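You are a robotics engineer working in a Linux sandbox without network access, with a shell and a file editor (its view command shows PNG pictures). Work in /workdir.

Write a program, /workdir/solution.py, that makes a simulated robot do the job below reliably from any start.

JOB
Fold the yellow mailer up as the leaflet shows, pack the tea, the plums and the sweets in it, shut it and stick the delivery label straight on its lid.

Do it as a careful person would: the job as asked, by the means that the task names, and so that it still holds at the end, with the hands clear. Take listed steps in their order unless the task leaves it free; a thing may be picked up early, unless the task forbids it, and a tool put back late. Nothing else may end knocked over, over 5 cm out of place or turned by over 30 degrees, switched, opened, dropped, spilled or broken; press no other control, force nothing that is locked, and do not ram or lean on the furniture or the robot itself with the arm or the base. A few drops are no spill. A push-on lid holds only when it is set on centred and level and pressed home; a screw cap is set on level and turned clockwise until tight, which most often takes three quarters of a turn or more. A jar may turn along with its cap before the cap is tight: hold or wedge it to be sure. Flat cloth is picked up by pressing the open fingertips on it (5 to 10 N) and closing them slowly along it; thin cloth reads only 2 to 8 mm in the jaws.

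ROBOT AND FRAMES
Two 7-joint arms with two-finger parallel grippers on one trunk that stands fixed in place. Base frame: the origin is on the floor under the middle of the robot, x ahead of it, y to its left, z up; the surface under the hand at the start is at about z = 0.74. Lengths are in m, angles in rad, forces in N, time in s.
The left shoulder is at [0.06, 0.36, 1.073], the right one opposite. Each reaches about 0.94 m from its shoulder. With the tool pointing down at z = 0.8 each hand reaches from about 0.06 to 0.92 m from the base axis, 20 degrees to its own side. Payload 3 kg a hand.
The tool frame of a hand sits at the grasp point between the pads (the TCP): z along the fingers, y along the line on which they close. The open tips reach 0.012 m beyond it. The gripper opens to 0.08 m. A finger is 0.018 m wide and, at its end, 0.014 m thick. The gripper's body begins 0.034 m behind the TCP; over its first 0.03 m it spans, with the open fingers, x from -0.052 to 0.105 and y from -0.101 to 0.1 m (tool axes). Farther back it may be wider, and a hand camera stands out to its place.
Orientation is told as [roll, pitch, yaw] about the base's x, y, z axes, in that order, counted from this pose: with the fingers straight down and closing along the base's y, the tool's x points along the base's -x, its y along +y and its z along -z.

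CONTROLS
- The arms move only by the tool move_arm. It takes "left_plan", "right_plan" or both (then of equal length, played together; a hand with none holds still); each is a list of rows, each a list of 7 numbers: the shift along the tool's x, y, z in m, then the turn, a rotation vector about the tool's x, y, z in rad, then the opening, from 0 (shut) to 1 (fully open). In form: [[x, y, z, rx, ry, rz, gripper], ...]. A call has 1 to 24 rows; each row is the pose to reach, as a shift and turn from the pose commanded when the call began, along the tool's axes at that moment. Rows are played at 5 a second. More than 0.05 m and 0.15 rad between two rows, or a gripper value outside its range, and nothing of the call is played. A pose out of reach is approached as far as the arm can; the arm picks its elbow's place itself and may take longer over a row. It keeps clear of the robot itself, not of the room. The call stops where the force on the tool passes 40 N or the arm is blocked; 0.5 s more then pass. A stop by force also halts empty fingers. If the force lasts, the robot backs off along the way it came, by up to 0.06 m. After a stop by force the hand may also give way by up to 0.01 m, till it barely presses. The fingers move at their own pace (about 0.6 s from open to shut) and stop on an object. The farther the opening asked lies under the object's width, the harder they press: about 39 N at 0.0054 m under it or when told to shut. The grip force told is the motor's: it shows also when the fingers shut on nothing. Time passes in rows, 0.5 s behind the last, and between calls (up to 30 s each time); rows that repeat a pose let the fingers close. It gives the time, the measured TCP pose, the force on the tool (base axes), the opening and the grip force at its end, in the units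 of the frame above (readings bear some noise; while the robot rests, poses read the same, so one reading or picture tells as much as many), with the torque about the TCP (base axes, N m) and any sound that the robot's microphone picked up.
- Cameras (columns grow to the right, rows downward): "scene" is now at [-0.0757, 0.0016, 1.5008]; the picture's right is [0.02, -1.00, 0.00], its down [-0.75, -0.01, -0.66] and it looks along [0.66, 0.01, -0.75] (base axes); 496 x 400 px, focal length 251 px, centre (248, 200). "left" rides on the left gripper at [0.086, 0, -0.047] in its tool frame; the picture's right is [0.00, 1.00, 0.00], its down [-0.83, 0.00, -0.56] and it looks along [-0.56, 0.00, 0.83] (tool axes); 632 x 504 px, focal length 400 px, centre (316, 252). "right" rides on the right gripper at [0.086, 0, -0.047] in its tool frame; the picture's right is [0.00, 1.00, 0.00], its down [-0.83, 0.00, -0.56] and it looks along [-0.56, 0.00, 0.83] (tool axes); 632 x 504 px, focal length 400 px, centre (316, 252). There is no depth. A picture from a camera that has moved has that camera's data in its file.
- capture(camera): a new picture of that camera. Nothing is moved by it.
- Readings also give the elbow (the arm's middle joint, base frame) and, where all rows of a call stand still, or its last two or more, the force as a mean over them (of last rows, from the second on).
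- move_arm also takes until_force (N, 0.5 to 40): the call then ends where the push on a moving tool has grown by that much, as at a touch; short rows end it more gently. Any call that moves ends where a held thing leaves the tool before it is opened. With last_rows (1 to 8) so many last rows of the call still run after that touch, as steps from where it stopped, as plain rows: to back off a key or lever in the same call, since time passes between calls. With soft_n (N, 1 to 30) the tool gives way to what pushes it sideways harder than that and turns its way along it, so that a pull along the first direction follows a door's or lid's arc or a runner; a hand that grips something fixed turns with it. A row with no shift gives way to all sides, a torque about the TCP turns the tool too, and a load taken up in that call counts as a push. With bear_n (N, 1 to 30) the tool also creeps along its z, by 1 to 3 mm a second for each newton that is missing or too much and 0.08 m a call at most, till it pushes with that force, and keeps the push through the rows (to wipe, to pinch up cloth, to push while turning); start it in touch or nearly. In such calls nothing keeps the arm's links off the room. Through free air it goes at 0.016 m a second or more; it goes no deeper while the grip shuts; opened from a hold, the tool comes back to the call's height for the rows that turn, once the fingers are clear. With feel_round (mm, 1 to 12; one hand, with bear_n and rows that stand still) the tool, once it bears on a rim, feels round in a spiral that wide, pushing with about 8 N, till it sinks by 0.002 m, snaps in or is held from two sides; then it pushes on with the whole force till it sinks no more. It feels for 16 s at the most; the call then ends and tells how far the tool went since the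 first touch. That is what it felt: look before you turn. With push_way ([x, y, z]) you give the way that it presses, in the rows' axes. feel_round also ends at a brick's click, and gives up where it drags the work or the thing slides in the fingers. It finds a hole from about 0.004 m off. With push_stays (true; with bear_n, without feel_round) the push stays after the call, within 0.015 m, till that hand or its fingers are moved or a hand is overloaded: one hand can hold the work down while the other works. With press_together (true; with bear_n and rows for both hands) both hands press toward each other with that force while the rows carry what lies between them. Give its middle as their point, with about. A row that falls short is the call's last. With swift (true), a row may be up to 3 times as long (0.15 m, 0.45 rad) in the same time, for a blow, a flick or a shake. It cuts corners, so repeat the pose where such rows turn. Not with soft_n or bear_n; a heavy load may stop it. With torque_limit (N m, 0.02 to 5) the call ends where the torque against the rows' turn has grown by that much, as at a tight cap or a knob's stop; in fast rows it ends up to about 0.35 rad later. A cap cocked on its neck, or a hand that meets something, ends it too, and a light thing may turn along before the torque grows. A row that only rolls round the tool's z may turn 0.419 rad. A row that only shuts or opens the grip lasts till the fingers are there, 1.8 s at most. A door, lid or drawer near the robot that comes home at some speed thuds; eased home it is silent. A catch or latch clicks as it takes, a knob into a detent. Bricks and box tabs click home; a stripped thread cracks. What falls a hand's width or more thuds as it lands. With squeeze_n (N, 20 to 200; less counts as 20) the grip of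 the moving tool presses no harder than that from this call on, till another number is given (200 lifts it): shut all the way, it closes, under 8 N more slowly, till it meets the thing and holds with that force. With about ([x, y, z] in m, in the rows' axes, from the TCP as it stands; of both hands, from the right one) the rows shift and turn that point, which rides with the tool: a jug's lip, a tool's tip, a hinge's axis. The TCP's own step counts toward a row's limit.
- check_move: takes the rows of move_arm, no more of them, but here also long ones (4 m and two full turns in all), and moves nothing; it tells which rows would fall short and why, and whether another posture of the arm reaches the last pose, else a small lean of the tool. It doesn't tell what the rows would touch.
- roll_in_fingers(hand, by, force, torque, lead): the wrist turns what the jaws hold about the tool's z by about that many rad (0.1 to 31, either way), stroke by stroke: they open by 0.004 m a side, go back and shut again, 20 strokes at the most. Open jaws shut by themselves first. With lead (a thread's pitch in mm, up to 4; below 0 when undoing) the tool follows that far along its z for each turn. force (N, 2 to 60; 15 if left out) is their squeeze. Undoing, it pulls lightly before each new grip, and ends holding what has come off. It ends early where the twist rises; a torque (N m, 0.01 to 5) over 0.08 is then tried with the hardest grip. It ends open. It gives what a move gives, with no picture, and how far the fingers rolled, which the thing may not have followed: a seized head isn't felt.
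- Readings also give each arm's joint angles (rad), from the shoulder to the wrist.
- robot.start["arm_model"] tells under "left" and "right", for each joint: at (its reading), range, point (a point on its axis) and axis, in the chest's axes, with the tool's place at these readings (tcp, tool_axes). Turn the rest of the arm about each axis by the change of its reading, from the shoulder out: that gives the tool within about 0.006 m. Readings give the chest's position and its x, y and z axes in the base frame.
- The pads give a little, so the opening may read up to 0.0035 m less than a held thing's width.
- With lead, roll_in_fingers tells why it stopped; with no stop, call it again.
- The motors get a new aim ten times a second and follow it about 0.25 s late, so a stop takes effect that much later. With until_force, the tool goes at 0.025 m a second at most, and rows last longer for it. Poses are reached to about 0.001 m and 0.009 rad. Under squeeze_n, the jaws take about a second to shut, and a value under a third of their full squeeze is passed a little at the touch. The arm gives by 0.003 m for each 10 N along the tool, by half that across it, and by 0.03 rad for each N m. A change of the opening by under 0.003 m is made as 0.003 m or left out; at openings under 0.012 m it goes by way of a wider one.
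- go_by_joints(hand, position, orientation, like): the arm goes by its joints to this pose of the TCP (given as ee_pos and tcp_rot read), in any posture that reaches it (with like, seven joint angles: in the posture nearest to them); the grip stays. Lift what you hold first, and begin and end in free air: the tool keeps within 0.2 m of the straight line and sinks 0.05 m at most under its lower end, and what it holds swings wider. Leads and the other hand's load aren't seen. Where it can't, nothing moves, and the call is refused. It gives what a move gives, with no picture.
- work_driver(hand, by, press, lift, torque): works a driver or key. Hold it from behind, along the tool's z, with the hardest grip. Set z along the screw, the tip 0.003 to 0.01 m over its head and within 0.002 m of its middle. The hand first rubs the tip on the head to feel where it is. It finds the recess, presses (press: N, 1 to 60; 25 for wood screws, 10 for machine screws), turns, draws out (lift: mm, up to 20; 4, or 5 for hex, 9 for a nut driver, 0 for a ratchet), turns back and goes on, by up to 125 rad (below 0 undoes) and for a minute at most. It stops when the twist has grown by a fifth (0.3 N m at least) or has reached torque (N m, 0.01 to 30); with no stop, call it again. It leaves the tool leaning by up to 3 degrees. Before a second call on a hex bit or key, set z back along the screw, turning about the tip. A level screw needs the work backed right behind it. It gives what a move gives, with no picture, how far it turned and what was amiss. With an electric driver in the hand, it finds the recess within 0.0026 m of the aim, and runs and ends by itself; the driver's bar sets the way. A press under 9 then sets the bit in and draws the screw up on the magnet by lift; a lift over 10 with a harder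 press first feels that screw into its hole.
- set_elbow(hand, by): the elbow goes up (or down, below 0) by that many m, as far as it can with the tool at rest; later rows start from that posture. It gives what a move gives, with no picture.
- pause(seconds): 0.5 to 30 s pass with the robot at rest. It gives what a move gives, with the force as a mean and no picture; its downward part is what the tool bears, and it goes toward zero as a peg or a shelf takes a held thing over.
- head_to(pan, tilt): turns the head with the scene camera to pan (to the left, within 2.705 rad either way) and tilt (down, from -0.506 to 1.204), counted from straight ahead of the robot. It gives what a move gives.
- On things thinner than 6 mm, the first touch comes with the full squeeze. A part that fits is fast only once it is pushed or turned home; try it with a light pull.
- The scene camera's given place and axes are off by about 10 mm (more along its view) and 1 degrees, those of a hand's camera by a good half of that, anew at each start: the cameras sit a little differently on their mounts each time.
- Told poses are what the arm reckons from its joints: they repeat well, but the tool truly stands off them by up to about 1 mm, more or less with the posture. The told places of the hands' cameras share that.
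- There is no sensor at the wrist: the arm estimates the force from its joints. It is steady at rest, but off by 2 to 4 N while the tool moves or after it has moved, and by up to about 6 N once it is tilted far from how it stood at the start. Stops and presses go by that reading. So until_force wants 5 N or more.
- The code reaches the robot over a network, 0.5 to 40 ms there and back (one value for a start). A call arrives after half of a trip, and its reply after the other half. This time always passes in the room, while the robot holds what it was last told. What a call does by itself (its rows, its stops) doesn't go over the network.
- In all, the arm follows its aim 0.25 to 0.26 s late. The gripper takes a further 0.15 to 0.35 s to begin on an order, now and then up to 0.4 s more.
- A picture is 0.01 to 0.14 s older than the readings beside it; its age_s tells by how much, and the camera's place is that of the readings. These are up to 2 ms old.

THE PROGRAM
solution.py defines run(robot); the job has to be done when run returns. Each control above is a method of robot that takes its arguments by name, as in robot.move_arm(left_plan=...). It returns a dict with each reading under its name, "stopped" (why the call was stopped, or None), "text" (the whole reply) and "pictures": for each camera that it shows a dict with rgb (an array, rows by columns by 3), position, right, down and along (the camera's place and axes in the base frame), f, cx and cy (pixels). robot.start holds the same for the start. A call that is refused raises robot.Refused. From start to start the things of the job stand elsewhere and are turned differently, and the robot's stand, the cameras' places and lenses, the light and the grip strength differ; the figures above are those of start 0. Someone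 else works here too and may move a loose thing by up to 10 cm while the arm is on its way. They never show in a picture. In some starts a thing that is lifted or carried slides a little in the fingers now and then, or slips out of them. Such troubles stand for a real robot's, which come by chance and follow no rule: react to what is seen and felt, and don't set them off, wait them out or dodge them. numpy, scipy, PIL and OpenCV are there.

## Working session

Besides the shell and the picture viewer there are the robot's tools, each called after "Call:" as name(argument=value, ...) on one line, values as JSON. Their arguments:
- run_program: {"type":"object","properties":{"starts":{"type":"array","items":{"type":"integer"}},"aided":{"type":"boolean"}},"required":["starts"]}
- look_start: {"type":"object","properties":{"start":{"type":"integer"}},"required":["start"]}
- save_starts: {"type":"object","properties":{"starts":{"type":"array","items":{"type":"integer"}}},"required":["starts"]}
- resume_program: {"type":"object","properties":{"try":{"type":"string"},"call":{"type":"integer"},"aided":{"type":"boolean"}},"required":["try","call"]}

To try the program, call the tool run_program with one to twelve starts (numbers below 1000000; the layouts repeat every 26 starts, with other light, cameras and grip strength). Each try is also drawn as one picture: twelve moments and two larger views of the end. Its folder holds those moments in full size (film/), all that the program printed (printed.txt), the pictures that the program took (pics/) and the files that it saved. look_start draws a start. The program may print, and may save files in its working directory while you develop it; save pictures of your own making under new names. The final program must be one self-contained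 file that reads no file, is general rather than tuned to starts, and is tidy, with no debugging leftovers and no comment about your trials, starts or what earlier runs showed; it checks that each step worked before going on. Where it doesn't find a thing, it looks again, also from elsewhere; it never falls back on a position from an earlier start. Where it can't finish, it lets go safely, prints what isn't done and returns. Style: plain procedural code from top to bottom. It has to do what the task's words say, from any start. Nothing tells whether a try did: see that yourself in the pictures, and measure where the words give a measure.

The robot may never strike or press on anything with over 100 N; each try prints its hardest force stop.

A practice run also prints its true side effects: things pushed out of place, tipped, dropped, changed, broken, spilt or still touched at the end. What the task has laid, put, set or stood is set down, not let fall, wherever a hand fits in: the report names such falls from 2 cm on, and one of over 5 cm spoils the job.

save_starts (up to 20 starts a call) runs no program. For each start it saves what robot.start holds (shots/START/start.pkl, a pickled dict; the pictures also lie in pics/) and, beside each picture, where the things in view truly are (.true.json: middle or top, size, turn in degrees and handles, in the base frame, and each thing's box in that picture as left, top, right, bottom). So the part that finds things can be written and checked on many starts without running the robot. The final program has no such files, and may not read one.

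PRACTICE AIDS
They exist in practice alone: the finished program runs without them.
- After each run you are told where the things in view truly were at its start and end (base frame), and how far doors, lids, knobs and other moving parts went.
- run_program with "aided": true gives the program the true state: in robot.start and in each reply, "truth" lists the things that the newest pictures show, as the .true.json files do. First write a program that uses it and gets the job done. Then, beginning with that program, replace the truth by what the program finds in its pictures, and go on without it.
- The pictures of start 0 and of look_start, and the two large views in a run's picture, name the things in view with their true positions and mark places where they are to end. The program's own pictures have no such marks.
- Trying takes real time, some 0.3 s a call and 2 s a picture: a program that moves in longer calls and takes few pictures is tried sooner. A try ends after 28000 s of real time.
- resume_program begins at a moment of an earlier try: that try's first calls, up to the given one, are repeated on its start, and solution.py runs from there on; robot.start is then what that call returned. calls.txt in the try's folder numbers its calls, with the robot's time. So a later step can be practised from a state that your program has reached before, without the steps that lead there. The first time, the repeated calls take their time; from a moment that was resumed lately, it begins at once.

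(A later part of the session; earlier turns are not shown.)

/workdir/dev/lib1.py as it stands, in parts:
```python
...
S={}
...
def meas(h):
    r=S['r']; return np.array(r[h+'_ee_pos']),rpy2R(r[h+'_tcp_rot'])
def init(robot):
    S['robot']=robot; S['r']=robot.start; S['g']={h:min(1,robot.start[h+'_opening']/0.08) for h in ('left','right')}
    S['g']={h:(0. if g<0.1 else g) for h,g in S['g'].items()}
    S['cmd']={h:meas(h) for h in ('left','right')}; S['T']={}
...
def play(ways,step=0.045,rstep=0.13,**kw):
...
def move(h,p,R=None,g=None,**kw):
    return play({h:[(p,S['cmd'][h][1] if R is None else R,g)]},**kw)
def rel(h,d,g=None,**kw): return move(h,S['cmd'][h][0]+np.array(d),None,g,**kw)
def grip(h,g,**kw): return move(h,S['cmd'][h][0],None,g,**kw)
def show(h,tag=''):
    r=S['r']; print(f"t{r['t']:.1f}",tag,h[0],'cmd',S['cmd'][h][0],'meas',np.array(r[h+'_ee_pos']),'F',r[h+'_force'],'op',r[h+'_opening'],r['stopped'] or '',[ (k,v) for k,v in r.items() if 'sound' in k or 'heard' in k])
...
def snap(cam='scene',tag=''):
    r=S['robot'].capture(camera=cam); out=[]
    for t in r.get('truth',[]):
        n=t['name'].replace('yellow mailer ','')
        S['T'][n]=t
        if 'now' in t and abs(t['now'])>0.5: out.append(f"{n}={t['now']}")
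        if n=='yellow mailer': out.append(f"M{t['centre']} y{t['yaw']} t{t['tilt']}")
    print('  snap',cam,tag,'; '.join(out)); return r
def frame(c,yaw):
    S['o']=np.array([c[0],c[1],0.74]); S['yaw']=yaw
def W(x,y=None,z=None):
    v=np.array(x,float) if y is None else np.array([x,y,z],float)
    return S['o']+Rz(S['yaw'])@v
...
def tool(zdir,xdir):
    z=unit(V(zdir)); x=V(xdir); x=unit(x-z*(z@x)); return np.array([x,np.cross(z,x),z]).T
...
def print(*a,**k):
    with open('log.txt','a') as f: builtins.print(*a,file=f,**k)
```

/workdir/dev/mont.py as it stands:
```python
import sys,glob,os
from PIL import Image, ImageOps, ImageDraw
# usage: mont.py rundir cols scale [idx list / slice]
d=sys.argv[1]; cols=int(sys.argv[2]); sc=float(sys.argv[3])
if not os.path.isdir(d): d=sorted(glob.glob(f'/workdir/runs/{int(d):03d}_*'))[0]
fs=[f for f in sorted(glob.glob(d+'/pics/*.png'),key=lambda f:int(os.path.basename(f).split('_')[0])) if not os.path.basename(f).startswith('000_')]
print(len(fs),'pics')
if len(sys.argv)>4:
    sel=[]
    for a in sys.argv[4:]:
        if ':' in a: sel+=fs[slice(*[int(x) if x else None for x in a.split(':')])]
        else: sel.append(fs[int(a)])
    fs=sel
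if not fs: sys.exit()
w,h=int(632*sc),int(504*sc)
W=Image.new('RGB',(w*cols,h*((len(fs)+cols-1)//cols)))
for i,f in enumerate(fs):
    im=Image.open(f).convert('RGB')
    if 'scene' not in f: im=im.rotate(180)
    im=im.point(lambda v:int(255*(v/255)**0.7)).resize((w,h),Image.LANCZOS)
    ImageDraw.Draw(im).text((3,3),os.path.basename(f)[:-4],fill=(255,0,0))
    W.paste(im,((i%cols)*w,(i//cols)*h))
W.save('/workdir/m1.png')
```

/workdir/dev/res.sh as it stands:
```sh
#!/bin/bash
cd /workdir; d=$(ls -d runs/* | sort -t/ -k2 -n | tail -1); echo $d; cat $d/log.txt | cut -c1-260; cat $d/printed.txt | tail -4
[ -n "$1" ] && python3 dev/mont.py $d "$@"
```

Call:
resume_program(try="013_start7", call=71, aided=true)

```text
start 7: the program ran to its end; ended at 210 s after 34 calls; force stops 1, the hardest at 64 N; side effects: order box left inner is still touched; picture: runs/014_start7/film.png
truly, at the start (base frame, m): yellow mailer middle [0.483, -0.07, 0.741], turned -92.0 degrees; tea middle [0.6, 0.191, 0.752], turned 150.0 degrees; yellow mailer inside top [0.487, -0.07, 0.743], turned -92.0 degrees; plums middle [0.604, 0.305, 0.751], turned 93.0 degrees; sweets middle [0.434, 0.243, 0.749], turned 127.0 degrees; delivery label middle [0.54, -0.504, 0.815], turned -68.0 degrees; yellow mailer right lid wing middle [0.654, -0.186, 0.741], turned to 0.0 degrees (shut 90.0, open 0.0); yellow mailer right back ear middle [0.565, -0.193, 0.741], turned to 0.0 degrees (shut 90.0, open 0.0); yellow mailer lid middle [0.657, -0.076, 0.741], turned to -0.0 degrees (shut 90.0, open 0.0); yellow mailer back wall middle [0.571, -0.073, 0.741], turned to -0.0 degrees (shut 90.0, open 0.0); yellow mailer right outer wall middle [0.478, -0.199, 0.741], turned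 to -0.0 degrees (shut 90.0, open 0.0); yellow mailer tuck flap middle [0.74, -0.08, 0.741], turned to -0.0 degrees (shut 90.0, open 0.0); yellow mailer right inner wall middle [0.475, -0.266, 0.741], turned to 0.0 degrees (shut 90.0, open 0.0); yellow mailer left inner wall middle [0.491, 0.126, 0.741], turned to 0.0 degrees (shut 90.0, open 0.0); yellow mailer left lid wing middle [0.662, 0.033, 0.741], turned to 0.0 degrees (shut 90.0, open 0.0); yellow mailer left wall top middle [0.489, 0.093, 0.741], turned to 0.0 degrees (shut 90.0, open 0.0)
truly, at the end (base frame, m): yellow mailer middle [0.494, -0.07, 0.742], turned -90.0 degrees; yellow mailer inside top [0.498, -0.07, 0.743], turned -90.0 degrees; sweets middle [0.434, 0.243, 0.749], turned 127.0 degrees; delivery label middle [0.54, -0.504, 0.815], turned -68.0 degrees; yellow mailer left outer wall middle [0.495, 0.059, 0.742], turned to 0.0 degrees (shut 90.0, open 0.0); yellow mailer front wall middle [0.429, -0.07, 0.771], turned to 75.2 degrees (shut 90.0, open 0.0); yellow mailer left front ear middle [0.43, 0.051, 0.77], turned to 0.0 degrees (shut 90.0, open 0.0); yellow mailer left back ear middle [0.582, 0.05, 0.742], turned to 0.1 degrees (shut 90.0, open 0.0); yellow mailer right front ear middle [0.429, -0.19, 0.77], turned to 0.0 degrees (shut 90.0, open 0.0); yellow mailer right outer wall middle [0.493, -0.199, 0.742], turned to 0.1 degrees (shut 90.0, open 0.0); yellow mailer right wall top middle [0.493, -0.233, 0.742], turned to -0.0 degrees (shut 90.0, open 0.0); yellow mailer left lid wing middle [0.67, 0.038, 0.742], turned to 0.1 degrees (shut 90.0, open 0.0); yellow mailer back wall middle [0.582, -0.071, 0.742], turned to -0.0 degrees (shut 90.0, open 0.0); yellow mailer right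 inner wall middle [0.493, -0.266, 0.742], turned to -0.0 degrees (shut 90.0, open 0.0); yellow mailer lid middle [0.669, -0.071, 0.742], turned to 0.0 degrees (shut 90.0, open 0.0); yellow mailer tuck flap middle [0.751, -0.072, 0.742], turned to 0.0 degrees (shut 90.0, open 0.0)
truly, parts that move: yellow mailer right lid wing turns from 90 (shut) to 0 (open) degrees: 0 at the start, 0 to 0 on the way, 0 at the end; yellow mailer right back ear turns from 90 (shut) to 0 (open) degrees: 0 at the start, 0 to 0.1 on the way, 0.1 at the end; yellow mailer lid turns from 90 (shut) to 0 (open) degrees: -0 at the start, -0 to -0 on the way, 0 at the end; yellow mailer back wall turns from 90 (shut) to 0 (open) degrees: -0 at the start, -0 to -0 on the way, -0 at the end; yellow mailer right outer wall turns from 90 (shut) to 0 (open) degrees: -0 at the start, -0 to 0.4 on the way, 0.1 at the end; yellow mailer tuck flap turns from 90 (shut) to 0 (open) degrees: -0 at the start, -0 to -0 on the way, 0 at the end; yellow mailer right inner wall turns from 90 (shut) to 0 (open) degrees: 0 at the start, 0 to 0 on the way, -0 at the end; yellow mailer left inner wall turns from 90 (shut) to 0 (open) degrees: 0 at the start, 0 to 1.1 on the way, 0.5 at the end
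```

```bash
cd /workdir; dev/res.sh | cut -c1-150
```

```text
runs/014_start7
  snap right  M[0.493, -0.07, 0.742] y-90.0 t0; left inner wall=0.6; front wall=65.9
t92.9  r cmd [ 0.4494 -0.1     0.7859] meas [ 0.4495 -0.1008  0.7857] F [-3.7, 0.2, 1.8] op 0.0  []
  snap right 128 M[0.493, -0.07, 0.741] y-90.0 t0; front wall=127.9
  snap right rel128 M[0.493, -0.07, 0.742] y-90.0 t0; front wall=68.4
t97.7  r cmd [ 0.4494 -0.1     0.7859] meas [ 0.4492 -0.1009  0.7861] F [-3.8, -0.3, 2.1] op 0.0  []
  snap right 128 M[0.493, -0.07, 0.741] y-90.0 t0; front wall=127.4
  snap right rel128 M[0.493, -0.07, 0.742] y-90.0 t0; front wall=69.7
t102.4  r cmd [ 0.4494 -0.1     0.7859] meas [ 0.4496 -0.1006  0.7854] F [-2.3, 0.0, 3.2] op 0.0  []
  snap right 128 M[0.493, -0.07, 0.741] y-90.0 t0; front wall=128.4
  snap right rel128 M[0.493, -0.07, 0.742] y-90.0 t0; front wall=70.9
t107.2  r cmd [ 0.4494 -0.1     0.7859] meas [ 0.4492 -0.1008  0.7858] F [-3.9, -1.3, 2.4] op 0.0  []
  snap right 128 M[0.493, -0.07, 0.741] y-90.0 t0; front wall=127.8
t137.7  r cmd [ 0.4494 -0.1     0.7859] meas [ 0.4491 -0.1006  0.7854] F [-3.3, -1.2, 1.9] op 0.0  []
  snap right rel128 M[0.493, -0.07, 0.742] y-90.0 t0; front wall=75.2
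t142.4  r cmd [ 0.4494 -0.1     0.7859] meas [ 0.4494 -0.1002  0.7861] F [-3.9, -0.7, 1.8] op 0.0  []
  snap right 128 M[0.493, -0.07, 0.741] y-90.0 t0; front wall=127.1
t173.0  r cmd [ 0.4494 -0.1     0.7859] meas [ 0.4497 -0.1003  0.7859] F [-3.8, -0.8, 1.6] op 0.0  []
  snap right rel128 M[0.494, -0.07, 0.742] y-90.0 t0; front wall=75.2
t177.7  r cmd [ 0.4494 -0.1     0.7859] meas [ 0.4489 -0.1003  0.786 ] F [-3.7, 1.7, 1.0] op 0.0  []
  snap right 128 M[0.494, -0.07, 0.741] y-90.0 t0; front wall=126.1
t208.2  r cmd [ 0.4494 -0.1     0.7859] meas [ 0.4493 -0.1006  0.7857] F [-3.2, 1.7, 0.4] op 0.0  []
  snap right rel128 M[0.494, -0.07, 0.742] y-90.0 t0; front wall=75.2
t209.9  l cmd [0.4906 0.095  0.7572] meas [0.4916 0.0947 0.757 ] F [-1.9, 0.1, 24.8] op 0.0796  []
```

```bash
cd /workdir
tail -3 runs/014_start7/calls.txt; cat dev/lib1.py > solution.py; cat >> solution.py <<'EOF'
def side_pose(x,z,tilt,w,Y=0.0,s=1):
    # outer finger's pad tip edge at (x,z); tool tilted outboard by tilt; opening w
    t=tilt*D; zd=np.array([-s*np.sin(t),0,-np.cos(t)]); n=np.array([-s*np.cos(t),0,np.sin(t)])
    p=np.array([s*x,Y,z])-0.012*zd+n*w/2
    return (W(p),tool(zd,[0,-1,0]),w/0.08)
def run(robot):
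    init(robot)
    rel('left',[0,0,0.1]); snap('right')
    M=S['T']['yellow mailer']; frame(M['centre'],M['yaw']*D)
    th=S['T']['front wall']['now']*D
    u=np.array([0,-np.cos(th),np.sin(th)]); h0=np.array([0,-0.058,0.0015])
    zd=-(u*np.cos(15*D)+np.array([-1,0,0])*np.sin(15*D)); RL=tool(zd,[-1,0,0])
    pl=h0+u*0.047+[-0.06,0,0]
    RR=tool([0,0,-1],[0,-1,0])
    play({'right':[(W(0.03,-0.12,0.09),RR,0),(W(0.135,-0.11,0.09),RR,0)]})
    play({'left':[(W(pl-zd*0.06),RL,0.4),(W(pl-zd*0.015),RL,0.4)]}); move('left',W(pl),step=0.008); grip('left',0,squeeze_n=60); show('left'); snap('right','pinched')
    # ear sweep
    nrm=np.array([0,np.sin(th),np.cos(th)])
    def E(e,r=0.035):
        e=e*D; d=np.array([np.cos(e),0,0])+nrm*np.sin(e); o=np.array([np.sin(e),0,0])-nrm*np.cos(e)
        off=0.0015+0.014*abs(np.sin(e))+0.009*abs(np.cos(e))
        return W(h0+[0.095,0,0]+u*0.045+d*r+o*off)
    move('right',E(-10),step=0.02)
    play({'right':[(E(e),RR) for e in range(0,136,15)]},step=0.02); show('right'); snap('right','ear135')
    play({'right':[(E(e),RR) for e in (145,155,165)]},step=0.02); show('right'); snap('right','ear165')
    play({'right':[(E(e),RR) for e in range(150,59,-15)]+[(E(60)+[0,0,0.05],RR)]},step=0.02); snap('right','ear rel')
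    # pad lift
    play({'right':[side_pose(0.24,0.08,3,0.08),side_pose(0.235,0.012,3,0.08)]})
    play({'right':[side_pose(0.235,0.002,3,0.08)]},step=0.003)
    play({'right':[side_pose(0.235,-0.003,3,0.08)]},step=0.0006,until_force=6); show('right','touch')
    z0=meas('right')[0][2]-side_pose(0.235,0,3,0.08)[0][2]; print('z0',z0)
    play({'right':[side_pose(0.235,z0+0.0008,3,0.08)]}); show('right','up')
    play({'right':[side_pose(0.228,z0+0.0008,3,0.08)]},step=0.002)
    play({'right':[side_pose(0.219,z0+0.0008,3,0.08)]},step=0.001); show('right','preload'); show('left'); snap('right','preload')
    def A(a,r=0.0565): return side_pose(0.1625+r*np.cos(a*D),max(z0+0.0008,r*np.sin(a*D)*0.9),3,0.08)
    play({'right':[A(a) for a in (2,4,6,8,10,13,16,20)]}); show('right'); snap('right','a20')
    play({'right':[A(a) for a in (25,30,35,40,45,50)]}); show('right'); snap('right','a50')
    play({'right':[side_pose(0.16,0.038,3,0.08)]},step=0.008); show('right'); snap('right','x160')
    play({'right':[side_pose(0.13,0.038,3,0.08)]},step=0.008); show('right'); snap('right','x130')
    play({'right':[side_pose(0.101,0.038,3,0.08)]},step=0.008); show('right'); show('left'); snap('right','x101'); snap('left')
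    play({'right':[side_pose(0.13,0.045,3,0.08),side_pose(0.165,0.06,3,0.08),side_pose(0.17,0.14,3,0.08)]},step=0.012); snap('right','rel'); snap('scene')
EOF
```

```text
103 208.2 s pause
104 209.9 s move_arm
105 209.9 s capture
```

Call:
resume_program(try="014_start7", call=105, aided=true)

```text
start 7: the program ran to its end; ended at 244 s after 35 calls; force stops 1, the hardest at 45 N; side effects: order box front is still touched; picture: runs/015_start7/film.png
truly, at the start (base frame, m): yellow mailer middle [0.483, -0.07, 0.741], turned -92.0 degrees; tea middle [0.6, 0.191, 0.752], turned 150.0 degrees; yellow mailer inside top [0.487, -0.07, 0.743], turned -92.0 degrees; plums middle [0.604, 0.305, 0.751], turned 93.0 degrees; sweets middle [0.434, 0.243, 0.749], turned 127.0 degrees; delivery label middle [0.54, -0.504, 0.815], turned -68.0 degrees; yellow mailer right lid wing middle [0.654, -0.186, 0.741], turned to 0.0 degrees (shut 90.0, open 0.0); yellow mailer right back ear middle [0.565, -0.193, 0.741], turned to 0.0 degrees (shut 90.0, open 0.0); yellow mailer lid middle [0.657, -0.076, 0.741], turned to -0.0 degrees (shut 90.0, open 0.0); yellow mailer back wall middle [0.571, -0.073, 0.741], turned to -0.0 degrees (shut 90.0, open 0.0); yellow mailer right outer wall middle [0.478, -0.199, 0.741], turned to -0.0 degrees (shut 90.0, open 0.0); yellow mailer tuck flap middle [0.74, -0.08, 0.741], turned to -0.0 degrees (shut 90.0, open 0.0); yellow mailer right inner wall middle [0.475, -0.266, 0.741], turned to 0.0 degrees (shut 90.0, open 0.0); yellow mailer left inner wall middle [0.491, 0.126, 0.741], turned to 0.0 degrees (shut 90.0, open 0.0); yellow mailer left lid wing middle [0.662, 0.033, 0.741], turned to 0.0 degrees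 (shut 90.0, open 0.0); yellow mailer left wall top middle [0.489, 0.093, 0.741], turned to 0.0 degrees (shut 90.0, open 0.0)
truly, at the end (base frame, m): yellow mailer middle [0.488, -0.066, 0.742], turned -90.0 degrees; yellow mailer inside top [0.492, -0.066, 0.743], turned -90.0 degrees; plums middle [0.604, 0.305, 0.751], turned 93.0 degrees; sweets middle [0.434, 0.243, 0.749], turned 127.0 degrees; delivery label middle [0.54, -0.504, 0.815], turned -68.0 degrees; yellow mailer left front ear middle [0.423, 0.055, 0.77], turned to 0.0 degrees (shut 90.0, open 0.0); yellow mailer front wall middle [0.423, -0.066, 0.771], turned to 75.8 degrees (shut 90.0, open 0.0); yellow mailer left outer wall middle [0.488, 0.063, 0.742], turned to 0.1 degrees (shut 90.0, open 0.0); yellow mailer right front ear middle [0.447, -0.164, 0.776], turned to 81.9 degrees (shut 90.0, open 0.0); yellow mailer right inner wall middle [0.488, -0.257, 0.757], turned to 30.6 degrees (shut 90.0, open 0.0); yellow mailer right outer wall middle [0.488, -0.195, 0.742], turned to 0.1 degrees (shut 90.0, open 0.0); yellow mailer right wall top middle [0.488, -0.228, 0.742], turned to 0.5 degrees (shut 90.0, open 0.0); yellow mailer back wall middle [0.576, -0.066, 0.742], turned to -0.0 degrees (shut 90.0, open 0.0); yellow mailer right back ear middle [0.574, -0.186, 0.742], turned to 0.1 degrees (shut 90.0, open 0.0); yellow mailer right lid wing middle [0.663, -0.175, 0.742], turned to 0.2 degrees (shut 90.0, open 0.0); yellow mailer left lid wing middle [0.663, 0.044, 0.742], turned to 0.1 degrees (shut 90.0, open 0.0)
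truly, parts that move: yellow mailer right lid wing turns from 90 (shut) to 0 (open) degrees: 0 at the start, 0 to 0.2 on the way, 0.2 at the end; yellow mailer right back ear turns from 90 (shut) to 0 (open) degrees: 0 at the start, 0 to 0.1 on the way, 0.1 at the end; yellow mailer lid turns from 90 (shut) to 0 (open) degrees: -0 at the start, -0 to -0 on the way, 0 at the end; yellow mailer back wall turns from 90 (shut) to 0 (open) degrees: -0 at the start, -0 to -0 on the way, -0 at the end; yellow mailer right outer wall turns from 90 (shut) to 0 (open) degrees: -0 at the start, -0 to 0.4 on the way, 0.1 at the end; yellow mailer tuck flap turns from 90 (shut) to 0 (open) degrees: -0 at the start, -0 to -0 on the way, -0 at the end; yellow mailer right inner wall turns from 90 (shut) to 0 (open) degrees: 0 at the start, 0 to 35.8 on the way, 30.6 at the end; yellow mailer left inner wall turns from 90 (shut) to 0 (open) degrees: 0 at the start, 0 to 0.6 on the way, 0.5 at the end
```

```bash
cd /workdir; dev/res.sh 4 0.5 | cut -c1-220
```

```text
runs/015_start7
  snap right  M[0.494, -0.07, 0.742] y-90.0 t0; front wall=75.2
t216.2  l cmd [ 0.424  -0.01    0.7869] meas [ 0.4218 -0.0091  0.7789] F [0.8, -0.9, 0.3] op 0.0027  []
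  snap right pinched M[0.489, -0.07, 0.742] y-90.0 t0; front wall=75.5
t219.8  r cmd [ 0.4606 -0.1528  0.7945] meas [ 0.4609 -0.1525  0.794 ] F [0.3, -2.8, -1.2] op 0.0  []
  snap right ear135 M[0.489, -0.069, 0.742] y-90.0 t0; right front ear=132.2; front wall=75.3
t221.0  r cmd [ 0.4462 -0.1348  0.7907] meas [ 0.4465 -0.1342  0.7904] F [2.2, -0.9, -1.9] op 0.0  []
  snap right ear165 M[0.488, -0.07, 0.742] y-90.0 t0; right front ear=161.7; front wall=75.3
  snap right ear rel M[0.488, -0.071, 0.742] y-90.0 t0; front wall=75.5; right front ear=81.9
t227.9 touch r cmd [ 0.4943 -0.2657  0.7548] meas [ 0.4943 -0.2657  0.7548] F [0.5, 0.1, 1.4] op 0.08 stopped in row 7 (right hand): the force on the tool changed by as much as was asked; the commanded pose now lies on t
z0 0.0007230073332273879
t228.7 up r cmd [ 0.494  -0.2657  0.7556] meas [ 0.494  -0.2657  0.7552] F [1.3, 0.6, -0.8] op 0.08  []
t232.5 preload r cmd [ 0.494  -0.2497  0.7556] meas [ 0.4954 -0.2523  0.7558] F [1.2, -10.7, -2.4] op 0.08  []
t232.5  l cmd [ 0.424  -0.01    0.7869] meas [ 0.4206 -0.0065  0.7788] F [-1.4, 7.1, 0.1] op 0.0027  []
  snap right preload M[0.488, -0.067, 0.742] y-90.0 t0; front wall=75.9; right front ear=81.9
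t234.6  r cmd [ 0.494  -0.2463  0.7715] meas [ 0.4956 -0.2495  0.7721] F [3.4, -8.1, -0.8] op 0.08  []
  snap right a20 M[0.487, -0.067, 0.742] y-90.0 t0; right inner wall=8.1; right wall top=7.9; front wall=76.0; right front ear=81.9
t236.3  r cmd [ 0.494  -0.2295  0.793 ] meas [ 0.4959 -0.2336  0.7972] F [0.1, -13.3, 7.3] op 0.08  []
  snap right a50 M[0.487, -0.066, 0.742] y-90.0 t0; right inner wall=35.8; right wall top=9.2; front wall=76.1; right front ear=81.9
STOPPED stopped in row 4 (right hand): the force on the tool passed its limit at 45 N (the readings are from after the stop); the commanded pose is now the measured one
t237.6  r cmd [ 0.497  -0.2157  0.8053] meas [ 0.497  -0.2157  0.8053] F [0.2, 0.5, -2.4] op 0.08 stopped in row 4 (right hand): the force on the tool passed its limit at 45 N (the readings are from after the stop); the 
  snap right x160 M[0.488, -0.066, 0.742] y-90.0 t0; front wall=75.9; right inner wall=30.7; right front ear=81.9
t239.7  r cmd [ 0.494  -0.1607  0.7921] meas [ 0.4941 -0.1619  0.793 ] F [1.0, 0.3, -0.4] op 0.08  []
  snap right x130 M[0.488, -0.065, 0.742] y-90.0 t0; right front ear=81.9; front wall=75.8; right inner wall=30.7
t241.0  r cmd [ 0.494  -0.1317  0.7921] meas [ 0.495  -0.1323  0.7935] F [-0.1, -1.1, -1.1] op 0.08  []
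t241.0  l cmd [ 0.424  -0.01    0.7869] meas [ 0.4205 -0.005   0.7786] F [0.7, -0.7, -0.4] op 0.0027  []
  snap right x101 M[0.488, -0.066, 0.742] y-90.0 t0; right front ear=81.9; front wall=75.8; right inner wall=30.7
  snap left  M[0.488, -0.066, 0.742] y-90.0 t0; right front ear=81.9; front wall=75.8; right inner wall=30.7
  snap right rel M[0.488, -0.066, 0.742] y-90.0 t0; front wall=75.8; right front ear=81.9; right inner wall=30.6
  snap scene  M[0.488, -0.066, 0.742] y-90.0 t0; front wall=75.8; right front ear=81.9; right inner wall=30.6
15 pics
```

View /workdir/m1.png

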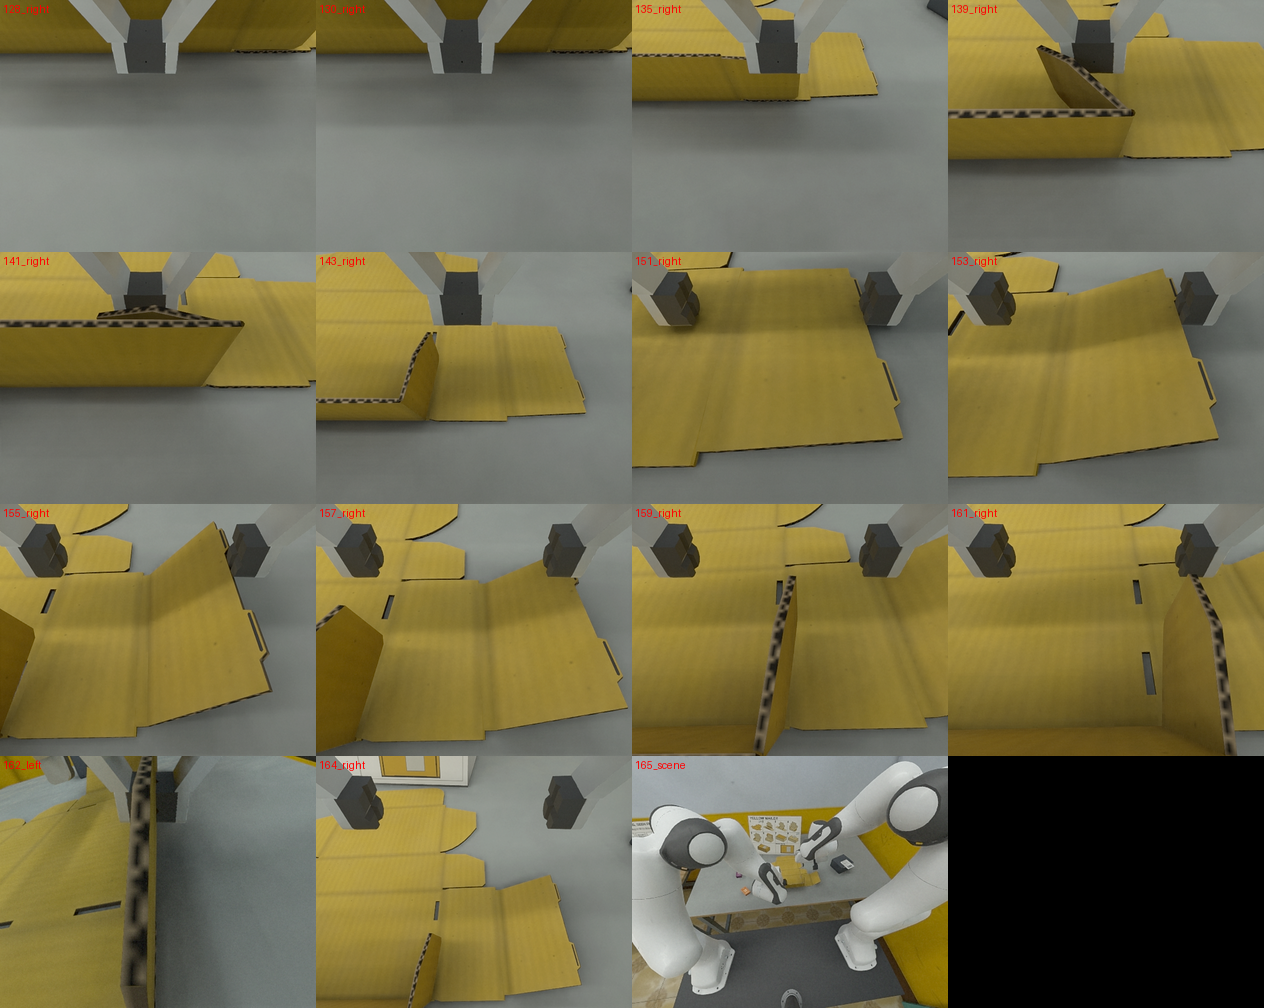

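```bash
cd /workdir; grep -n capture runs/015_start7/calls.txt | tail -16 | tr '\n' ';'; cat dev/lib1.py > solution.py; cat >> solution.py <<'EOF'
def d2(a): return np.array([np.cos(a*D),np.sin(a*D)])
def side_pose(x,z,tilt,w,Y=0.0,s=1,a=0.0,g=None):
    # point of the outer pad 'a' behind its tip lies at (x,z); tool tilted outboard by tilt; opening w
    t=tilt*D; zd=np.array([-s*np.sin(t),0,-np.cos(t)]); n=np.array([-s*np.cos(t),0,np.sin(t)])
    p=np.array([s*x,Y,z])+(a-0.012)*zd+n*w/2
    return (W(p),tool(zd,[0,-1,0]),w/0.08 if g is None else g)
def run(robot):
    init(robot)
    snap('right')
    M=S['T']['yellow mailer']; frame(M['centre'],M['yaw']*D)
    play({'right':[side_pose(0.24,0.08,3,0.08),side_pose(0.235,0.012,3,0.08)]})
    z0=0.0007
    play({'right':[side_pose(0.235,0.004,3,0.08)]},step=0.003)
    play({'right':[side_pose(0.229,z0+0.0008,3,0.08)]},step=0.001)
    play({'right':[side_pose(0.220,z0+0.0008,3,0.08)]},step=0.001); show('right','preload'); snap('right','preload')
    def A(a):
        r=np.interp(a,[0,50,90],[0.0545,0.0545,0.040]); return side_pose(0.1655+r*np.cos(a*D)+0.002*np.sin(a*D),max(z0+0.0008,r*np.sin(a*D)),3,0.08)
    play({'right':[A(a) for a in (2,4,6,8,10,13,16,20,25,30,35,40,45,50)]}); show('right'); snap('right','a50')
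    play({'right':[A(a) for a in (55,60,65,70,75,80,85,90)]}); show('right'); snap('right','a90')
    play({'right':[side_pose(0.1665,0.038,0,w) for w in (0.06,0.04,0.02,0.01)]+[side_pose(0.166,0.038,0,0.003,g=0)]*3},squeeze_n=30); show('right'); snap('right','pinch')
    def C(f1,psi):
        p=np.array([0.098,0.0015])+0.061*d2(f1)+0.007*d2((f1+psi)/2)+0.032*d2(psi)+0.0015*d2(psi-90)
        return side_pose(p[0],p[1],90-psi,0.003,g=0)
    play({'right':[C(f,90+f/4) for f in range(0,41,5)]}); show('right'); snap('right','f40')
    play({'right':[C(f,90+f/4) for f in range(45,86,5)]}); show('right'); show('left'); snap('right','f85')
    play({'right':[C(f,90+(f-45)/2) for f in range(75,44,-10)]}); grip('right',0.3); rel('right',[0,0,0.05]); snap('right','rel')
    play({'right':[side_pose(0.21,0.12,20,0.03),side_pose(0.19,0.05,45,0.03,a=0.008)]}); snap('right','ph2')
    play({'right':[side_pose(0.145,0.05,45,0.03,a=0.008)]},step=0.008); show('right'); snap('right','x145')
    play({'right':[side_pose(0.12,0.06,45,0.03,a=0.008),side_pose(0.1,0.0625,45,0.03,a=0.008)]},step=0.008); show('right'); snap('right','x100')
    play({'right':[side_pose(0.1,0.0625,20,0.03,a=0.014)]},step=0.005,rstep=0.07); show('right'); snap('right','t20')
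    play({'right':[side_pose(0.1,0.0625,0,0.03,a=0.022)]},step=0.005,rstep=0.07); show('right'); snap('right','t0')
    play({'right':[side_pose(0.1,0.0625,0,0.024,a=0.035)]},step=0.004); show('right'); snap('right','a35')
    play({'right':[side_pose(0.1,0.0625,0,w,a=0.035) for w in (0.02,0.016,0.012)]+[side_pose(0.1,0.0625,0,0.01,a=0.035,g=0)]*5},squeeze_n=20); show('right'); print(S['r']['text'][-400:]); snap('right','sq'); snap('left')
EOF
```

```text
102:102 177.7 s capture;105:105 209.9 s capture;107:107 211.1 s capture;112:112 216.2 s capture;115:115 219.8 s capture;117:117 221.0 s capture;119:119 223.5 s capture;126:126 232.5 s capture;128:128 234.6 s capture;130:130 236.3 s capture;132:132 237.6 s capture;134:134 239.7 s capture;136:136 241.0 s capture;137:137 241.1 s capture;139:139 244.4 s capture;140:140 244.4 s capture;
```

Call:
resume_program(try="015_start7", call=119, aided=true)

```text
start 7: the program ran to its end; ended at 258 s after 35 calls; force stops 1, the hardest at 42 N; side effects: order box front is still touched; picture: runs/016_start7/film.png
truly, at the start (base frame, m): yellow mailer middle [0.483, -0.07, 0.741], turned -92.0 degrees; tea middle [0.6, 0.191, 0.752], turned 150.0 degrees; yellow mailer inside top [0.487, -0.07, 0.743], turned -92.0 degrees; plums middle [0.604, 0.305, 0.751], turned 93.0 degrees; sweets middle [0.434, 0.243, 0.749], turned 127.0 degrees; delivery label middle [0.54, -0.504, 0.815], turned -68.0 degrees; yellow mailer right lid wing middle [0.654, -0.186, 0.741], turned to 0.0 degrees (shut 90.0, open 0.0); yellow mailer right back ear middle [0.565, -0.193, 0.741], turned to 0.0 degrees (shut 90.0, open 0.0); yellow mailer lid middle [0.657, -0.076, 0.741], turned to -0.0 degrees (shut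 90.0, open 0.0); yellow mailer back wall middle [0.571, -0.073, 0.741], turned to -0.0 degrees (shut 90.0, open 0.0); yellow mailer right outer wall middle [0.478, -0.199, 0.741], turned to -0.0 degrees (shut 90.0, open 0.0); yellow mailer tuck flap middle [0.74, -0.08, 0.741], turned to -0.0 degrees (shut 90.0, open 0.0); yellow mailer right inner wall middle [0.475, -0.266, 0.741], turned to 0.0 degrees (shut 90.0, open 0.0); yellow mailer left inner wall middle [0.491, 0.126, 0.741], turned to 0.0 degrees (shut 90.0, open 0.0); yellow mailer left lid wing middle [0.662, 0.033, 0.741], turned to 0.0 degrees (shut 90.0, open 0.0); yellow mailer left wall top middle [0.489, 0.093, 0.741], turned to 0.0 degrees (shut 90.0, open 0.0)
truly, at the end (base frame, m): yellow mailer middle [0.488, -0.068, 0.742], turned -90.0 degrees; yellow mailer inside top [0.492, -0.068, 0.743], turned -90.0 degrees; plums middle [0.604, 0.305, 0.751], turned 93.0 degrees; sweets middle [0.434, 0.243, 0.749], turned 127.0 degrees; delivery label middle [0.54, -0.504, 0.815], turned -68.0 degrees; yellow mailer right front ear middle [0.448, -0.166, 0.776], turned to 81.9 degrees (shut 90.0, open 0.0); yellow mailer right outer wall middle [0.488, -0.197, 0.742], turned to 0.8 degrees (shut 90.0, open 0.0); yellow mailer left front ear middle [0.424, 0.053, 0.77], turned to 0.0 degrees (shut 90.0, open 0.0); yellow mailer front wall middle [0.423, -0.068, 0.771], turned to 75.6 degrees (shut 90.0, open 0.0); yellow mailer right wall top middle [0.488, -0.231, 0.742], turned to 0.6 degrees (shut 90.0, open 0.0); yellow mailer right inner wall middle [0.488, -0.256, 0.763], turned to 40.5 degrees (shut 90.0, open 0.0); yellow mailer right back ear middle [0.575, -0.189, 0.742], turned to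 0.1 degrees (shut 90.0, open 0.0); yellow mailer left outer wall middle [0.489, 0.061, 0.742], turned to 0.1 degrees (shut 90.0, open 0.0); yellow mailer back wall middle [0.577, -0.068, 0.742], turned to -0.0 degrees (shut 90.0, open 0.0); yellow mailer right lid wing middle [0.663, -0.178, 0.742], turned to 0.1 degrees (shut 90.0, open 0.0); yellow mailer lid middle [0.663, -0.069, 0.742], turned to 0.1 degrees (shut 90.0, open 0.0)
truly, parts that move: yellow mailer right lid wing turns from 90 (shut) to 0 (open) degrees: 0 at the start, 0 to 0.1 on the way, 0.1 at the end; yellow mailer right back ear turns from 90 (shut) to 0 (open) degrees: 0 at the start, 0 to 0.1 on the way, 0.1 at the end; yellow mailer lid turns from 90 (shut) to 0 (open) degrees: -0 at the start, -0 to 0.1 on the way, 0.1 at the end; yellow mailer back wall turns from 90 (shut) to 0 (open) degrees: -0 at the start, -0 to -0 on the way, -0 at the end; yellow mailer right outer wall turns from 90 (shut) to 0 (open) degrees: -0 at the start, -0 to 0.8 on the way, 0.8 at the end; yellow mailer tuck flap turns from 90 (shut) to 0 (open) degrees: -0 at the start, -0 to -0 on the way, -0 at the end; yellow mailer right inner wall turns from 90 (shut) to 0 (open) degrees: 0 at the start, 0 to 82.2 on the way, 40.5 at the end; yellow mailer left inner wall turns from 90 (shut) to 0 (open) degrees: 0 at the start, 0 to 0.5 on the way, 0.5 at the end
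```

```bash
cd /workdir; dev/res.sh 4 0.5 | cut -c1-200
```

```text
runs/016_start7
  snap right  M[0.488, -0.071, 0.742] y-90.0 t0; front wall=75.5; right front ear=81.9
t230.4 preload r cmd [ 0.488  -0.2517  0.7556] meas [ 0.489  -0.2537  0.7552] F [0.5, -5.6, -1.4] op 0.08  []
  snap right preload M[0.488, -0.068, 0.742] y-90.0 t0; front wall=75.7; right front ear=81.9
t233.7  r cmd [ 0.488  -0.2337  0.7958] meas [ 0.489  -0.2359  0.7978] F [1.3, -8.5, 2.3] op 0.08  []
  snap right a50 M[0.488, -0.068, 0.741] y-90.0 t0; right inner wall=31.1; right wall top=13.7; front wall=75.8; right front ear=81.9
STOPPED stopped in row 8 (right hand): the force on the tool passed its limit at 42 N (the readings are from after the stop); the commanded pose is now the measured one
t235.8  r cmd [ 0.4901 -0.2072  0.8087] meas [ 0.4901 -0.2072  0.8087] F [1.1, 1.2, -1.6] op 0.08 stopped in row 8 (right hand): the force on the tool passed its limit at 42 N (the readings are from a
  snap right a90 M[0.489, -0.068, 0.742] y-90.0 t0; front wall=75.7; right front ear=81.9; right inner wall=37.5; right wall top=0.7
t237.7  r cmd [ 0.488  -0.2355  0.79  ] meas [ 0.4884 -0.2347  0.7911] F [0.1, 1.3, -0.3] op 0.0  []
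  snap right pinch M[0.488, -0.068, 0.742] y-90.0 t0; right inner wall=37.4; right wall top=0.7; front wall=75.6; right front ear=81.9
t240.1  r cmd [ 0.488  -0.2105  0.8306] meas [ 0.4878 -0.2105  0.832 ] F [-0.4, -0.8, -2.3] op 0.0  []
  snap right f40 M[0.488, -0.068, 0.742] y-90.0 t0; front wall=75.6; right front ear=81.9; right inner wall=37.4; right wall top=0.7
t242.4  r cmd [ 0.488  -0.1574  0.8502] meas [ 0.4877 -0.1574  0.8522] F [-1.0, -2.8, -2.7] op 0.0  []
t242.4  l cmd [ 0.4211 -0.0094  0.7788] meas [ 0.4218 -0.0071  0.7786] F [1.7, 0.1, -0.4] op 0.0027  []
  snap right f85 M[0.488, -0.068, 0.742] y-90.0 t0; front wall=75.6; right front ear=81.9; right wall top=0.7; right inner wall=37.4
  snap right rel M[0.488, -0.068, 0.742] y-90.0 t0; front wall=75.6; right front ear=81.9; right inner wall=37.4; right wall top=0.7
  snap right ph2 M[0.488, -0.068, 0.742] y-90.0 t0; right inner wall=37.4; front wall=75.5; right wall top=0.7; right front ear=81.9
t249.4  r cmd [ 0.488  -0.2082  0.8034] meas [ 0.4882 -0.2076  0.8044] F [3.0, 0.3, -1.0] op 0.03  []
  snap right x145 M[0.488, -0.068, 0.742] y-90.0 t0; front wall=75.6; right front ear=81.9; right inner wall=37.4; right wall top=0.7
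t251.3  r cmd [ 0.488  -0.1632  0.8159] meas [ 0.4895 -0.1658  0.824 ] F [1.1, -3.5, 17.3] op 0.03  []
  snap right x100 M[0.488, -0.066, 0.742] y-90.0 t0; front wall=75.7; right front ear=81.9; right inner wall=82.2
t253.2  r cmd [ 0.488  -0.1562  0.8058] meas [ 0.4885 -0.1557  0.808 ] F [0.2, -0.1, 0.1] op 0.03  []
  snap right t20 M[0.488, -0.068, 0.742] y-90.0 t0; right front ear=81.9; front wall=75.6; right outer wall=0.8; right wall top=0.6; right inner wall=40.5
t254.7  r cmd [ 0.488  -0.156   0.7925] meas [ 0.4881 -0.1557  0.7945] F [1.4, -0.9, -0.4] op 0.03  []
  snap right t0 M[0.488, -0.068, 0.742] y-90.0 t0; right front ear=81.9; front wall=75.6; right outer wall=0.8; right wall top=0.6; right inner wall=40.5
t256.1  r cmd [ 0.488  -0.159   0.7795] meas [ 0.4883 -0.1578  0.7819] F [0.5, 1.5, -1.3] op 0.0242  []
  snap right a35 M[0.488, -0.068, 0.742] y-90.0 t0; right front ear=81.9; right outer wall=0.8; front wall=75.6; right wall top=0.6; right inner wall=40.5
t258.2  r cmd [ 0.488  -0.166   0.7795] meas [ 0.4882 -0.1655  0.7817] F [1.0, 1.5, -0.8] op 0.0  []
 0.46, 0.0]
right_opening: 0.0
right_grip_force: 17.2
right_joint angles: [0.689, 0.401, -0.211, 2.463, 0.342, 0.295, 0.169]
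right_elbow: [0.2229, -0.248, 1.332]
right joints allow a turn about the tool's z of: [2.443, -4.887]
chest position: [-0.0001, 0.0001, 1.073]
chest axes: [[1.0, 0.0, 0.0], [0.0, 1.0, 0.0], [0.0, 0.0, 1.0]]
head pan, tilt: [-0.103, 0.911]
stops so far: 2, the hardest at 64 N
  snap right sq M[0.488, -0.068, 0.742] y-90.0 t0; right front ear=81.9; right outer wall=0.8; front wall=75.6; right wall top=0.6; right inner wall=40.5
  snap left  M[0.488, -0.068, 0.742] y-90.0 t0; right front ear=81.9; right outer wall=0.8; front wall=75.6; right wall top=0.6; right inner wall=40.5
17 pics
```

View /workdir/m1.png

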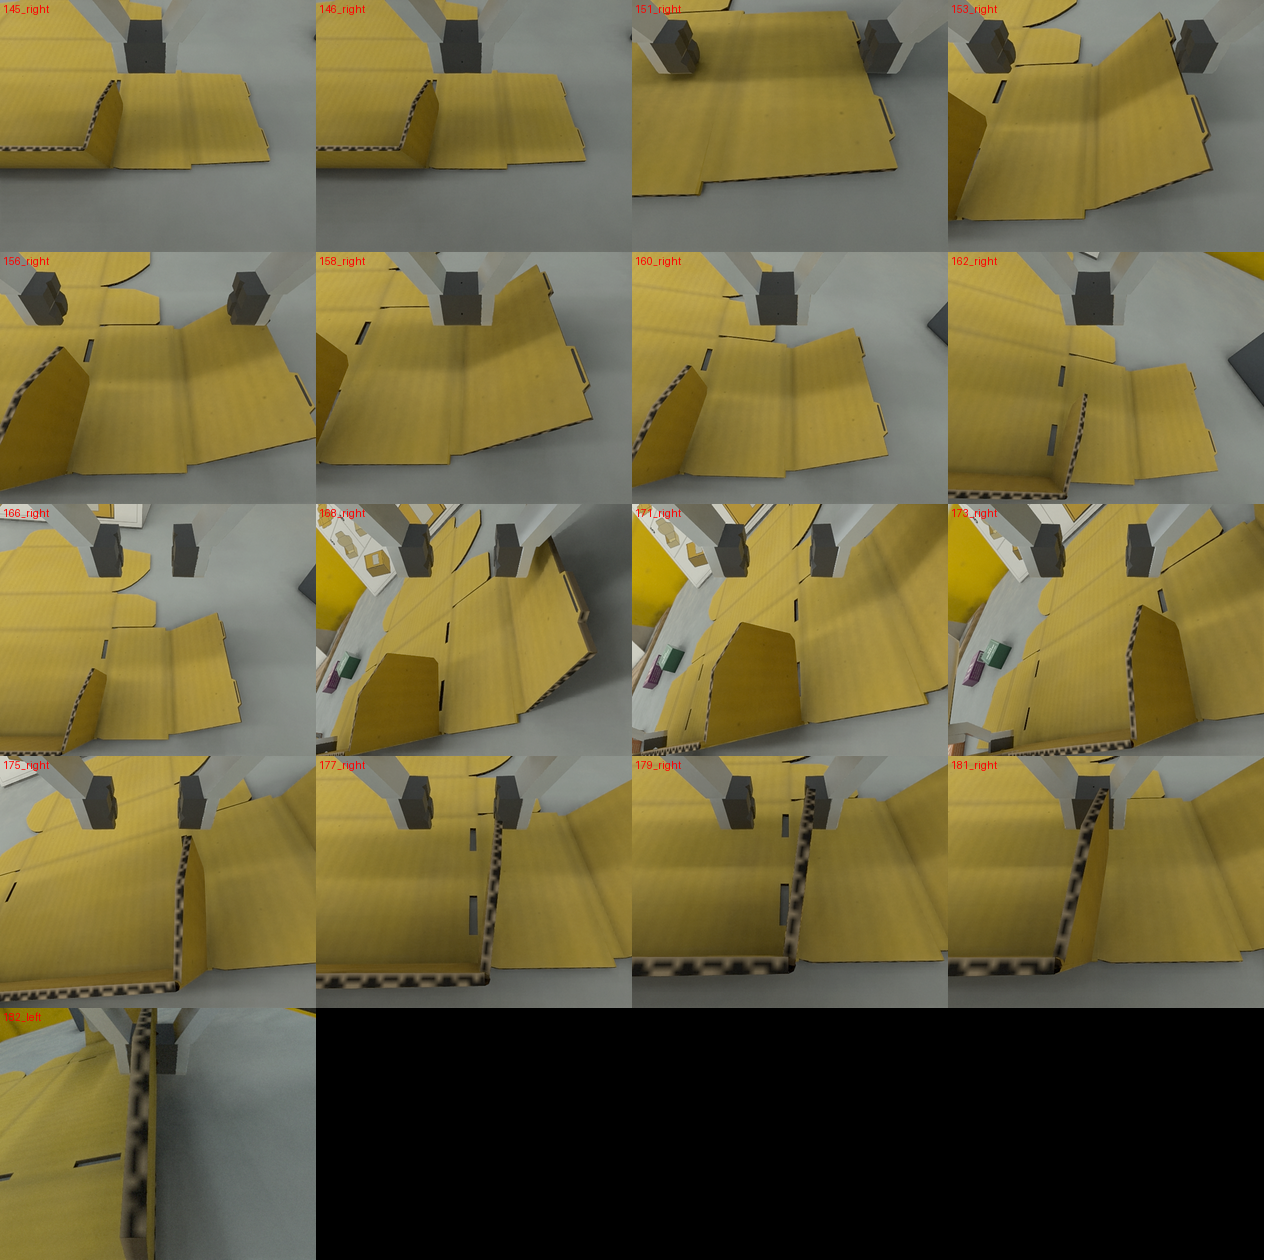

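```bash
cd /workdir; python3 -c "
from PIL import Image
W=Image.new('RGB',(1280,640))
for i,(n,b) in enumerate([('151',(440,20,600,180)),('153',(440,20,600,180))]):
    im=Image.open(f'runs/016_start7/pics/{n}_right.png').convert('RGB').rotate(180).point(lambda v:int(255*(v/255)**0.5)).crop(b).resize((640,640),Image.BICUBIC); W.paste(im,(640*i,0))
W.save('m2.png')"; grep -n "" runs/016_start7/calls.txt | tail -36 | cut -d: -f2 | tr '\n' ';'
```

```text
119 223.5 s capture;120 223.5 s capture;121 224.8 s move_arm;122 225.9 s move_arm;123 227.8 s move_arm;124 230.4 s move_arm;125 230.4 s capture;126 233.7 s move_arm;127 233.7 s capture;128 235.8 s move_arm;129 235.8 s capture;130 237.7 s move_arm;131 237.7 s capture;132 240.1 s move_arm;133 240.1 s capture;134 242.4 s move_arm;135 242.4 s capture;136 243.7 s move_arm;137 244.8 s move_arm;138 245.7 s move_arm;139 245.7 s capture;140 247.6 s move_arm;141 247.6 s capture;142 249.4 s move_arm;143 249.4 s capture;144 251.3 s move_arm;145 251.3 s capture;146 253.2 s move_arm;147 253.2 s capture;148 254.7 s move_arm;149 254.7 s capture;150 256.1 s move_arm;151 256.1 s capture;152 258.2 s move_arm;153 258.2 s capture;154 258.2 s capture;
```

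View /workdir/m2.png

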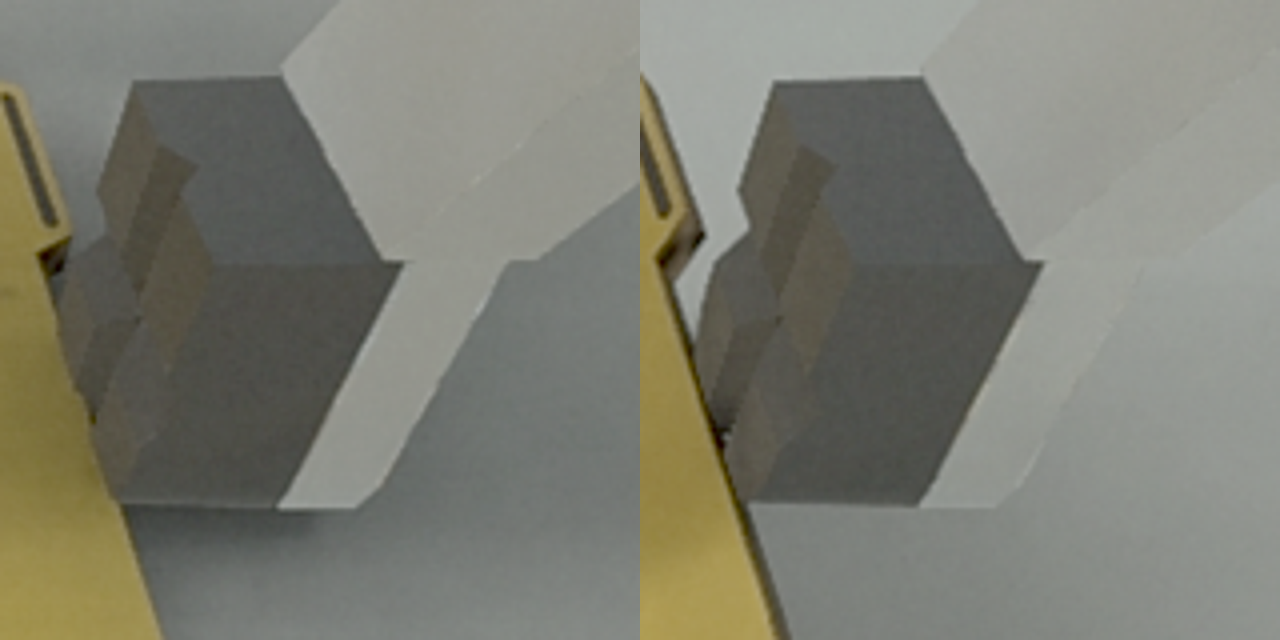

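```bash
cd /workdir; python3 - <<'EOF'
s=open('solution.py').read()
i=s.index("def run(robot)")
s=s[:i]+'''def run(robot):
    init(robot)
    frame((0.488,-0.0685),-90*D)
    def A(a):
        r=0.056; return side_pose(0.1655+r*np.cos(a*D)+0.002*np.sin(a*D),r*np.sin(a*D),3,0.08)
    S['cmd']['right']=(np.array([0.488,-0.2337,0.7958]),S['cmd']['right'][1])
    play({'right':[A(a) for a in (55,60,65,70,75)]}); show('right'); snap('right','a75')
    def C(f1,psi,w=0.003,g=0,s=0.032):
        p=np.array([0.098,0.0015])+0.061*d2(f1)+0.007*d2((f1+psi)/2)+s*d2(psi)+w/2*d2(psi-90)
        return side_pose(p[0],p[1],90-psi,w,g=g)
    play({'right':[side_pose(0.205,0.062,3,0.08),side_pose(0.23,0.05,10,0.08),side_pose(0.228,0.025,20,0.08),C(0,70,0.08,1,0.034)]},step=0.01); snap('right','rel')
    play({'right':[C(0,70,0.003,0,0.034)]*6},squeeze_n=30); show('right'); snap('right','pinch')
    play({'right':[C(f,70+f/2,s=0.034) for f in range(0,41,5)]}); show('right'); snap('right','f40')
    play({'right':[C(f,70+f/2,s=0.034) for f in range(45,86,5)]}); show('right'); show('left'); snap('right','f85')
    play({'right':[C(f,70+f/2,s=0.034) for f in range(75,44,-10)]}); grip('right',0.3); rel('right',[0,0,0.05]); snap('right','rel')
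    play({'right':[side_pose(0.21,0.12,20,0.03),side_pose(0.19,0.05,45,0.03,a=0.008)]})
    play({'right':[side_pose(0.145,0.05,45,0.03,a=0.008)]},step=0.008); show('right'); snap('right','x145')
    play({'right':[side_pose(0.12,0.06,45,0.03,a=0.008),side_pose(0.1,0.0625,45,0.03,a=0.008)]},step=0.008); show('right'); snap('right','x100')
    play({'right':[side_pose(0.1,0.0625,20,0.03,a=0.014)]},step=0.005,rstep=0.07); show('right'); snap('right','t20')
    play({'right':[side_pose(0.1,0.0625,0,0.03,a=0.022)]},step=0.005,rstep=0.07); show('right'); snap('right','t0')
    play({'right':[side_pose(0.1,0.0625,0,0.024,a=0.035)]},step=0.004); show('right'); snap('right','a35')
    play({'right':[side_pose(0.1,0.0625,0,w,a=0.035) for w in (0.02,0.016,0.012)]+[side_pose(0.1,0.0625,0,0.01,a=0.035,g=0)]*5},squeeze_n=20); show('right'); print([l for l in S['r']['text'].split('\\n') if 'click' in l or 'sound' in l]); snap('right','sq'); snap('left')
'''
open('solution.py','w').write(s)
EOF
```

```text
(no output)
```

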